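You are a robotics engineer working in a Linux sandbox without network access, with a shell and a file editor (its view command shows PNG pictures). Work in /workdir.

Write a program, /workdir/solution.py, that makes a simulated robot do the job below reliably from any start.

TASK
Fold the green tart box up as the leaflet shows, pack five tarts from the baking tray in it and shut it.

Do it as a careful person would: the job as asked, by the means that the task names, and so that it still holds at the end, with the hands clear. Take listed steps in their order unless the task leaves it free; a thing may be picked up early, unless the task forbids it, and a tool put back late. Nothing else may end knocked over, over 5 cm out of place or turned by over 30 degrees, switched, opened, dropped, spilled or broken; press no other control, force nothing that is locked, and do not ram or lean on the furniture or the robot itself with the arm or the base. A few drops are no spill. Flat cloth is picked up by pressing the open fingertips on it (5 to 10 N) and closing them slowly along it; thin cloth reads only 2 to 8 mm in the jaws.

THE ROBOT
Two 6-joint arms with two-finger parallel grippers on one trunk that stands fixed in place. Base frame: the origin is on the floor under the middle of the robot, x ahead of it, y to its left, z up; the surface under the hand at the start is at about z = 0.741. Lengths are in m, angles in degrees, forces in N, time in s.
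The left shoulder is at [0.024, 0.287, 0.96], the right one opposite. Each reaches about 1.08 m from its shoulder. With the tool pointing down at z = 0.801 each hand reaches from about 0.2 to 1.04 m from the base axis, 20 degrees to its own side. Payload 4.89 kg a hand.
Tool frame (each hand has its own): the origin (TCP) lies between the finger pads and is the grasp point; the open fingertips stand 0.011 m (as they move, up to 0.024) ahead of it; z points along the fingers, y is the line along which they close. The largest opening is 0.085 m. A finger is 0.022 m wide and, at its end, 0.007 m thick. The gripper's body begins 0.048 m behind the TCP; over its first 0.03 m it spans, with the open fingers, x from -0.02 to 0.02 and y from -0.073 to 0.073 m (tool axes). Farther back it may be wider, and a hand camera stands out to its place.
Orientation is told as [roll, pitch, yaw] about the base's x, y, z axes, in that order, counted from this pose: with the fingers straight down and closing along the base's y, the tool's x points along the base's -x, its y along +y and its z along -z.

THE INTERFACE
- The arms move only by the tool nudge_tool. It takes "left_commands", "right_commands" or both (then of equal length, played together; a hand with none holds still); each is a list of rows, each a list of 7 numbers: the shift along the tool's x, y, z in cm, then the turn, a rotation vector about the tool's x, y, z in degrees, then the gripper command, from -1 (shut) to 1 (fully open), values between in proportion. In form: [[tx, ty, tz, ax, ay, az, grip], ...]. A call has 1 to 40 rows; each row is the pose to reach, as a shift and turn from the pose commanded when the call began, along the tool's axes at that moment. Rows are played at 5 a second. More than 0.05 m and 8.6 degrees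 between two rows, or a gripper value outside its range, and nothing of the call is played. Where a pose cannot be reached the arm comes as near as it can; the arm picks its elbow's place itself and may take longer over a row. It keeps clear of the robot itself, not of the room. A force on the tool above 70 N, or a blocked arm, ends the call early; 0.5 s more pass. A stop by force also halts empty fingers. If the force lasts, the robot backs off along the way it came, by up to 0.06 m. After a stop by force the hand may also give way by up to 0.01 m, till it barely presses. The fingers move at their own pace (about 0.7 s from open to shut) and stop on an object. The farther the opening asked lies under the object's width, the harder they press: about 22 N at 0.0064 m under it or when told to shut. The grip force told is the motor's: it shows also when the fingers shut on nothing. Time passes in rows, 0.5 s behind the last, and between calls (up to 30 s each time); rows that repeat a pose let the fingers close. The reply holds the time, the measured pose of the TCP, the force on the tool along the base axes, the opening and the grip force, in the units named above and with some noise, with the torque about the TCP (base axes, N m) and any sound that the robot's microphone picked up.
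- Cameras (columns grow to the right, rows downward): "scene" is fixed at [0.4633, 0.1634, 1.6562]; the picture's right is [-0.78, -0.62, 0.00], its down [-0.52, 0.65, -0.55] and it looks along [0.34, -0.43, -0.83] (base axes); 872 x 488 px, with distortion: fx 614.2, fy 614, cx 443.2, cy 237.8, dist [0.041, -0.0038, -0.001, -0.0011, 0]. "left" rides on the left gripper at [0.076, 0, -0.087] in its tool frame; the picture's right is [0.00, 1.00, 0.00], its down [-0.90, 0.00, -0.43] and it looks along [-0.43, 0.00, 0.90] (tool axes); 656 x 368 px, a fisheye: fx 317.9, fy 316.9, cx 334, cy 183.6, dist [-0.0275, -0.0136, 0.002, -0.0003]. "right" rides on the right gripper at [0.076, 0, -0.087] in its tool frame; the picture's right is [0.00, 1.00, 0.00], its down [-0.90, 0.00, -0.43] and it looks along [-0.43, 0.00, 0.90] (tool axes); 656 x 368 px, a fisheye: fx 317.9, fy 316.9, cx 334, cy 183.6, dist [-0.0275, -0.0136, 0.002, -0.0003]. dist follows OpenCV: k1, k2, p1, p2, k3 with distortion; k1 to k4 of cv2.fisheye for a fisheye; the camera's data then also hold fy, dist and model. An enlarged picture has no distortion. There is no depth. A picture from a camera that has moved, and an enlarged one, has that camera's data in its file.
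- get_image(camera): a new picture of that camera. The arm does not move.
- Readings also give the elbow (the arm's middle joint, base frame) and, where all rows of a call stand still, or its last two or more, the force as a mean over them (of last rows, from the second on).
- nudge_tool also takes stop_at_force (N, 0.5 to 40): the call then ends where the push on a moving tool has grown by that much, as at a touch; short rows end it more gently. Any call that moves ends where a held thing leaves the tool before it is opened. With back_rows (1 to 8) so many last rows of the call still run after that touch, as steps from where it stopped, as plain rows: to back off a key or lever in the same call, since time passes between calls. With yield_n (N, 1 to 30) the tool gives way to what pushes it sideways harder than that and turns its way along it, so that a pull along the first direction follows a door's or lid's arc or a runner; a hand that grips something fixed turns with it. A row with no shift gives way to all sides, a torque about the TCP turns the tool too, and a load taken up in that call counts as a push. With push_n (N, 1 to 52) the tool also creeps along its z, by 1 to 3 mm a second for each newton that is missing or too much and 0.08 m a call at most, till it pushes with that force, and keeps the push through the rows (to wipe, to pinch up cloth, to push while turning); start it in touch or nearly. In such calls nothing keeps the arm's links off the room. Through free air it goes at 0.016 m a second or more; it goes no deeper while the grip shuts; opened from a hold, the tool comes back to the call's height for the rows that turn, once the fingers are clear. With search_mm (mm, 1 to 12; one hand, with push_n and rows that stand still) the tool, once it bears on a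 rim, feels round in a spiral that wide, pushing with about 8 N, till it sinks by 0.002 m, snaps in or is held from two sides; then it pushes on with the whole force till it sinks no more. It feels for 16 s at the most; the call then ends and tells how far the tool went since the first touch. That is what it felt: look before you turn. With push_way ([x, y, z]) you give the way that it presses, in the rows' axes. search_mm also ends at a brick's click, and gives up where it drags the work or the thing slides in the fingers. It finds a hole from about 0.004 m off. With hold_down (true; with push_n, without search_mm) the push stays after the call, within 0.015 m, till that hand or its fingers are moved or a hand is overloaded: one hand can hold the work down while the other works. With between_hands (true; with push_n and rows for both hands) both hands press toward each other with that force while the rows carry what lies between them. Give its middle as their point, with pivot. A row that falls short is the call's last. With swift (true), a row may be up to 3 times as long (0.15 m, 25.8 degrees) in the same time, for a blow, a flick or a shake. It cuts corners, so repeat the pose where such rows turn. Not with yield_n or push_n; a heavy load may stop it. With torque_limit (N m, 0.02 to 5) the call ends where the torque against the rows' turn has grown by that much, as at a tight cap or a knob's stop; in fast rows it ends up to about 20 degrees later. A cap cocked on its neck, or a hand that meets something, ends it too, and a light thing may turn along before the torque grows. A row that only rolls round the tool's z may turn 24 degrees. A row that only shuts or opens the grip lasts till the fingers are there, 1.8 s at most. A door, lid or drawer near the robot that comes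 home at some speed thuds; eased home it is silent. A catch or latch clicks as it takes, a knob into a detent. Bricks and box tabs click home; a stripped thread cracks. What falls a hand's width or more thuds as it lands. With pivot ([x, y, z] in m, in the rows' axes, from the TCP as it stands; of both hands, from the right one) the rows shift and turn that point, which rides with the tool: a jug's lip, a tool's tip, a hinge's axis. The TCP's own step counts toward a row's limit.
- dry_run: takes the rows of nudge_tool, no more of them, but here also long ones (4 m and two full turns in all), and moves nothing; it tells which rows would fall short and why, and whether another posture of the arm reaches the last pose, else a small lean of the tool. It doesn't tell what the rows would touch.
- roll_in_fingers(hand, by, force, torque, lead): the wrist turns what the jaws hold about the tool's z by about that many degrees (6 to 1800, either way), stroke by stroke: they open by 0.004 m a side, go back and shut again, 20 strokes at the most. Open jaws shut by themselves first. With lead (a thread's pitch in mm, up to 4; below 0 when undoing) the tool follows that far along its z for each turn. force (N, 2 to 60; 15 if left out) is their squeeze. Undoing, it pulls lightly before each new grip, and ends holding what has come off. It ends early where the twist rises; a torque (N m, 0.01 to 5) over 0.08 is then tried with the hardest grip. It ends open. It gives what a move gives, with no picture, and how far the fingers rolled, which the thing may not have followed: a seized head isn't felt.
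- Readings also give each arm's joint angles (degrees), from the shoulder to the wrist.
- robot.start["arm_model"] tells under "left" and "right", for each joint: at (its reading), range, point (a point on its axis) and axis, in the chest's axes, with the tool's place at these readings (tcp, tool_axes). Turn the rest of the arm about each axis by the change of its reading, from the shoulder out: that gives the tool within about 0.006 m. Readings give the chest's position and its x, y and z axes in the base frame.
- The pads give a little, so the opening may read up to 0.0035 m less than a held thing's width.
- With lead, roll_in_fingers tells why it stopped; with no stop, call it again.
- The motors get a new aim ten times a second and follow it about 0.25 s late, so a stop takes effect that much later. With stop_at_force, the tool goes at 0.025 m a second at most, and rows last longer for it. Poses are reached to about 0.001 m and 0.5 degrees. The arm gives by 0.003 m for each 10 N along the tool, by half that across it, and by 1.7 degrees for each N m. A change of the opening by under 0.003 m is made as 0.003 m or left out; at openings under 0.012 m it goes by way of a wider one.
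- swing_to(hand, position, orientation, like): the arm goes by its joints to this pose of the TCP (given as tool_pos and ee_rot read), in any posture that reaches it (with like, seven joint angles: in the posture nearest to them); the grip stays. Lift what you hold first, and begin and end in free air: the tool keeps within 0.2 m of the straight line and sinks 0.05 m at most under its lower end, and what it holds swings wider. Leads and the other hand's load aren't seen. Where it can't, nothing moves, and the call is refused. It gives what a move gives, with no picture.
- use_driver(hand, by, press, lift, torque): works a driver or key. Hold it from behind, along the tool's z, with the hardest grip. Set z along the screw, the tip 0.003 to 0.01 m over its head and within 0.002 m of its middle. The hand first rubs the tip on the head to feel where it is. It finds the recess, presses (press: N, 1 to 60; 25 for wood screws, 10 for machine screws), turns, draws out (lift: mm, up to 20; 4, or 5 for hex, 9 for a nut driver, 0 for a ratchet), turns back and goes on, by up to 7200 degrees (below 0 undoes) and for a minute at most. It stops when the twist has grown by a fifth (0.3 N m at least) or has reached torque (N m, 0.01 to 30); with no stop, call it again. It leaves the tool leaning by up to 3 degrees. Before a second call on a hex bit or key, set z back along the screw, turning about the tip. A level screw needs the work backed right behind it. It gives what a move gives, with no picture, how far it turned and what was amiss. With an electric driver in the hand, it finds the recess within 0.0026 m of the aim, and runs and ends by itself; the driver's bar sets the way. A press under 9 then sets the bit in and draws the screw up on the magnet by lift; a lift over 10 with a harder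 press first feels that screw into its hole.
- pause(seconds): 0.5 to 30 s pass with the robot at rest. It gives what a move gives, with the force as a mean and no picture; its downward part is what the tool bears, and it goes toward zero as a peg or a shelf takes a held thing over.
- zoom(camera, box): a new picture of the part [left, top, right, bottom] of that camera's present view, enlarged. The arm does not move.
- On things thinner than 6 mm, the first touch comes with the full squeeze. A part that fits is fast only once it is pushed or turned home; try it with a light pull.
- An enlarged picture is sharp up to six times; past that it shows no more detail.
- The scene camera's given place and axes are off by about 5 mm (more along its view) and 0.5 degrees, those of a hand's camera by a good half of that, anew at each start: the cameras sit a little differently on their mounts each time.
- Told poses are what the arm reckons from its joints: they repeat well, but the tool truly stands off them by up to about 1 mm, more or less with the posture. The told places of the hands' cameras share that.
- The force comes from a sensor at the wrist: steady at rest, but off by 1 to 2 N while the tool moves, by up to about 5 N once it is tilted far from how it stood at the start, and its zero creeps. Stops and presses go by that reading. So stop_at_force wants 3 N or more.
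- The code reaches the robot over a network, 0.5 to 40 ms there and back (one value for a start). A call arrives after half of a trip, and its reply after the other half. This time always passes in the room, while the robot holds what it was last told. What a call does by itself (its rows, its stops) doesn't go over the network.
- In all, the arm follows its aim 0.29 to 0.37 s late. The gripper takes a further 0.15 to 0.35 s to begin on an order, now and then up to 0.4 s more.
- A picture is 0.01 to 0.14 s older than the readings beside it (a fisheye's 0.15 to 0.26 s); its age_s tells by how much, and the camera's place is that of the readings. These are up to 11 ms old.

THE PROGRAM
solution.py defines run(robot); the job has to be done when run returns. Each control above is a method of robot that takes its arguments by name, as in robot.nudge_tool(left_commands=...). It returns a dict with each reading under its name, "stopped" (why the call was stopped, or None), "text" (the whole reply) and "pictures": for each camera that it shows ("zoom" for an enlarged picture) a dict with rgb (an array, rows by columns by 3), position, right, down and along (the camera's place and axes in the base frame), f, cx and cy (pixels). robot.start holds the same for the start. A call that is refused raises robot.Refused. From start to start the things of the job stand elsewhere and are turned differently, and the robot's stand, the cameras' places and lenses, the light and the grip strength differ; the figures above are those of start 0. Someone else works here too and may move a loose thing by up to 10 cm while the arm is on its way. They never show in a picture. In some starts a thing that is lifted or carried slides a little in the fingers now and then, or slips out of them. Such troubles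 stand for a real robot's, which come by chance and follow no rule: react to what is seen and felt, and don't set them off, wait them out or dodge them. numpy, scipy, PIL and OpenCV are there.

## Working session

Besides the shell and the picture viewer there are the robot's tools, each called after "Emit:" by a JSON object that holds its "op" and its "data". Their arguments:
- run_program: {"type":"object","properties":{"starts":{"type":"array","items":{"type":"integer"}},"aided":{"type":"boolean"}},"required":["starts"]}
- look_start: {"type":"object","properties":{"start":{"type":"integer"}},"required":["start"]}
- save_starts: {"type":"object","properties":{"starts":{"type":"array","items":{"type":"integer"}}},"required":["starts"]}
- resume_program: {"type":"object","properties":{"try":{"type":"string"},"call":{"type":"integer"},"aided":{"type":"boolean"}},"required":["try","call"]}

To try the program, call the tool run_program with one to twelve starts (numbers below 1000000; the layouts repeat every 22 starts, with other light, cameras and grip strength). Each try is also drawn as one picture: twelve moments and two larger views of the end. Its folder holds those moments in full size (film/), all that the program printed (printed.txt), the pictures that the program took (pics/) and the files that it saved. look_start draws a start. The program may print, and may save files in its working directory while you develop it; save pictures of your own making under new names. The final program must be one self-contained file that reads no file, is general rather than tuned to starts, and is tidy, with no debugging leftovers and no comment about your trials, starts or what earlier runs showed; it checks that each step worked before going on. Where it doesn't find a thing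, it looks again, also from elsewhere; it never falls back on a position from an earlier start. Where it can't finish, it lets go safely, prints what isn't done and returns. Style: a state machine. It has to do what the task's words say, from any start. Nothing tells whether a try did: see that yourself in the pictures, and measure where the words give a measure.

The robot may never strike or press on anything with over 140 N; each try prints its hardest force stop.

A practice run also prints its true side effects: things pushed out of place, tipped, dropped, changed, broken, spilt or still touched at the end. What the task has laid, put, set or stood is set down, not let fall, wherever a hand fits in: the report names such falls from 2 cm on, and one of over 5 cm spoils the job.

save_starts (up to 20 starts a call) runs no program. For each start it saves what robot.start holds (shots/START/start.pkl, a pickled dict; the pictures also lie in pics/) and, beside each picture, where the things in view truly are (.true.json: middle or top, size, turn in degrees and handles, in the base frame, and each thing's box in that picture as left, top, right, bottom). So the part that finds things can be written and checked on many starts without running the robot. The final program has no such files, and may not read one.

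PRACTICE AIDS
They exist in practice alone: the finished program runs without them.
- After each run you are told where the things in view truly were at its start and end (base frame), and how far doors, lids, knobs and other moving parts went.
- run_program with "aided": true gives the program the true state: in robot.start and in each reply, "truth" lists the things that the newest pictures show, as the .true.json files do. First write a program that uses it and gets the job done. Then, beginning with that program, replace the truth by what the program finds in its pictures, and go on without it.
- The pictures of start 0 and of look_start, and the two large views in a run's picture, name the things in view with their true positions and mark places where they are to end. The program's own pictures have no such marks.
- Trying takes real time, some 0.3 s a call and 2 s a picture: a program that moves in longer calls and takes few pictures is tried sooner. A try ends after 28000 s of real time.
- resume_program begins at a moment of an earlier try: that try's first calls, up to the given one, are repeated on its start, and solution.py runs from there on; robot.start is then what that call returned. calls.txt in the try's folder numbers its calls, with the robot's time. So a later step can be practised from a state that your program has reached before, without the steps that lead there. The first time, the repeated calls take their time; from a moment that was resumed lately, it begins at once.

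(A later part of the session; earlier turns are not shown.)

View /tmp/m.png

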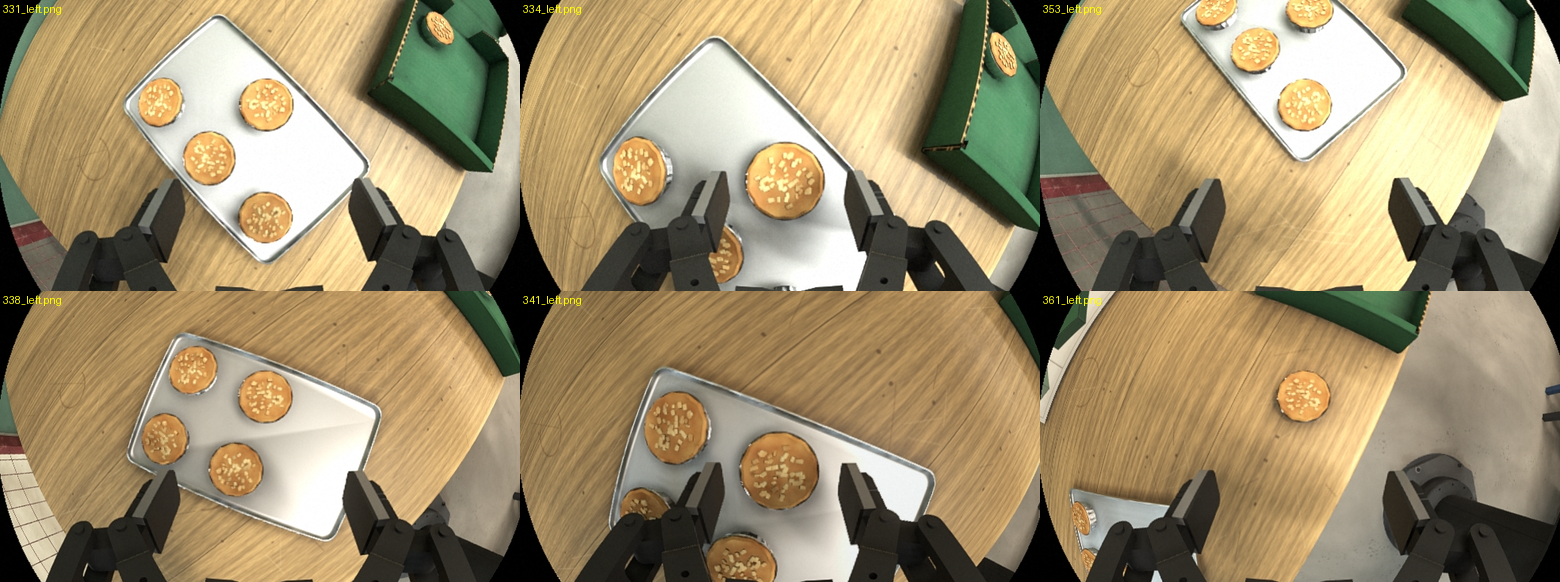

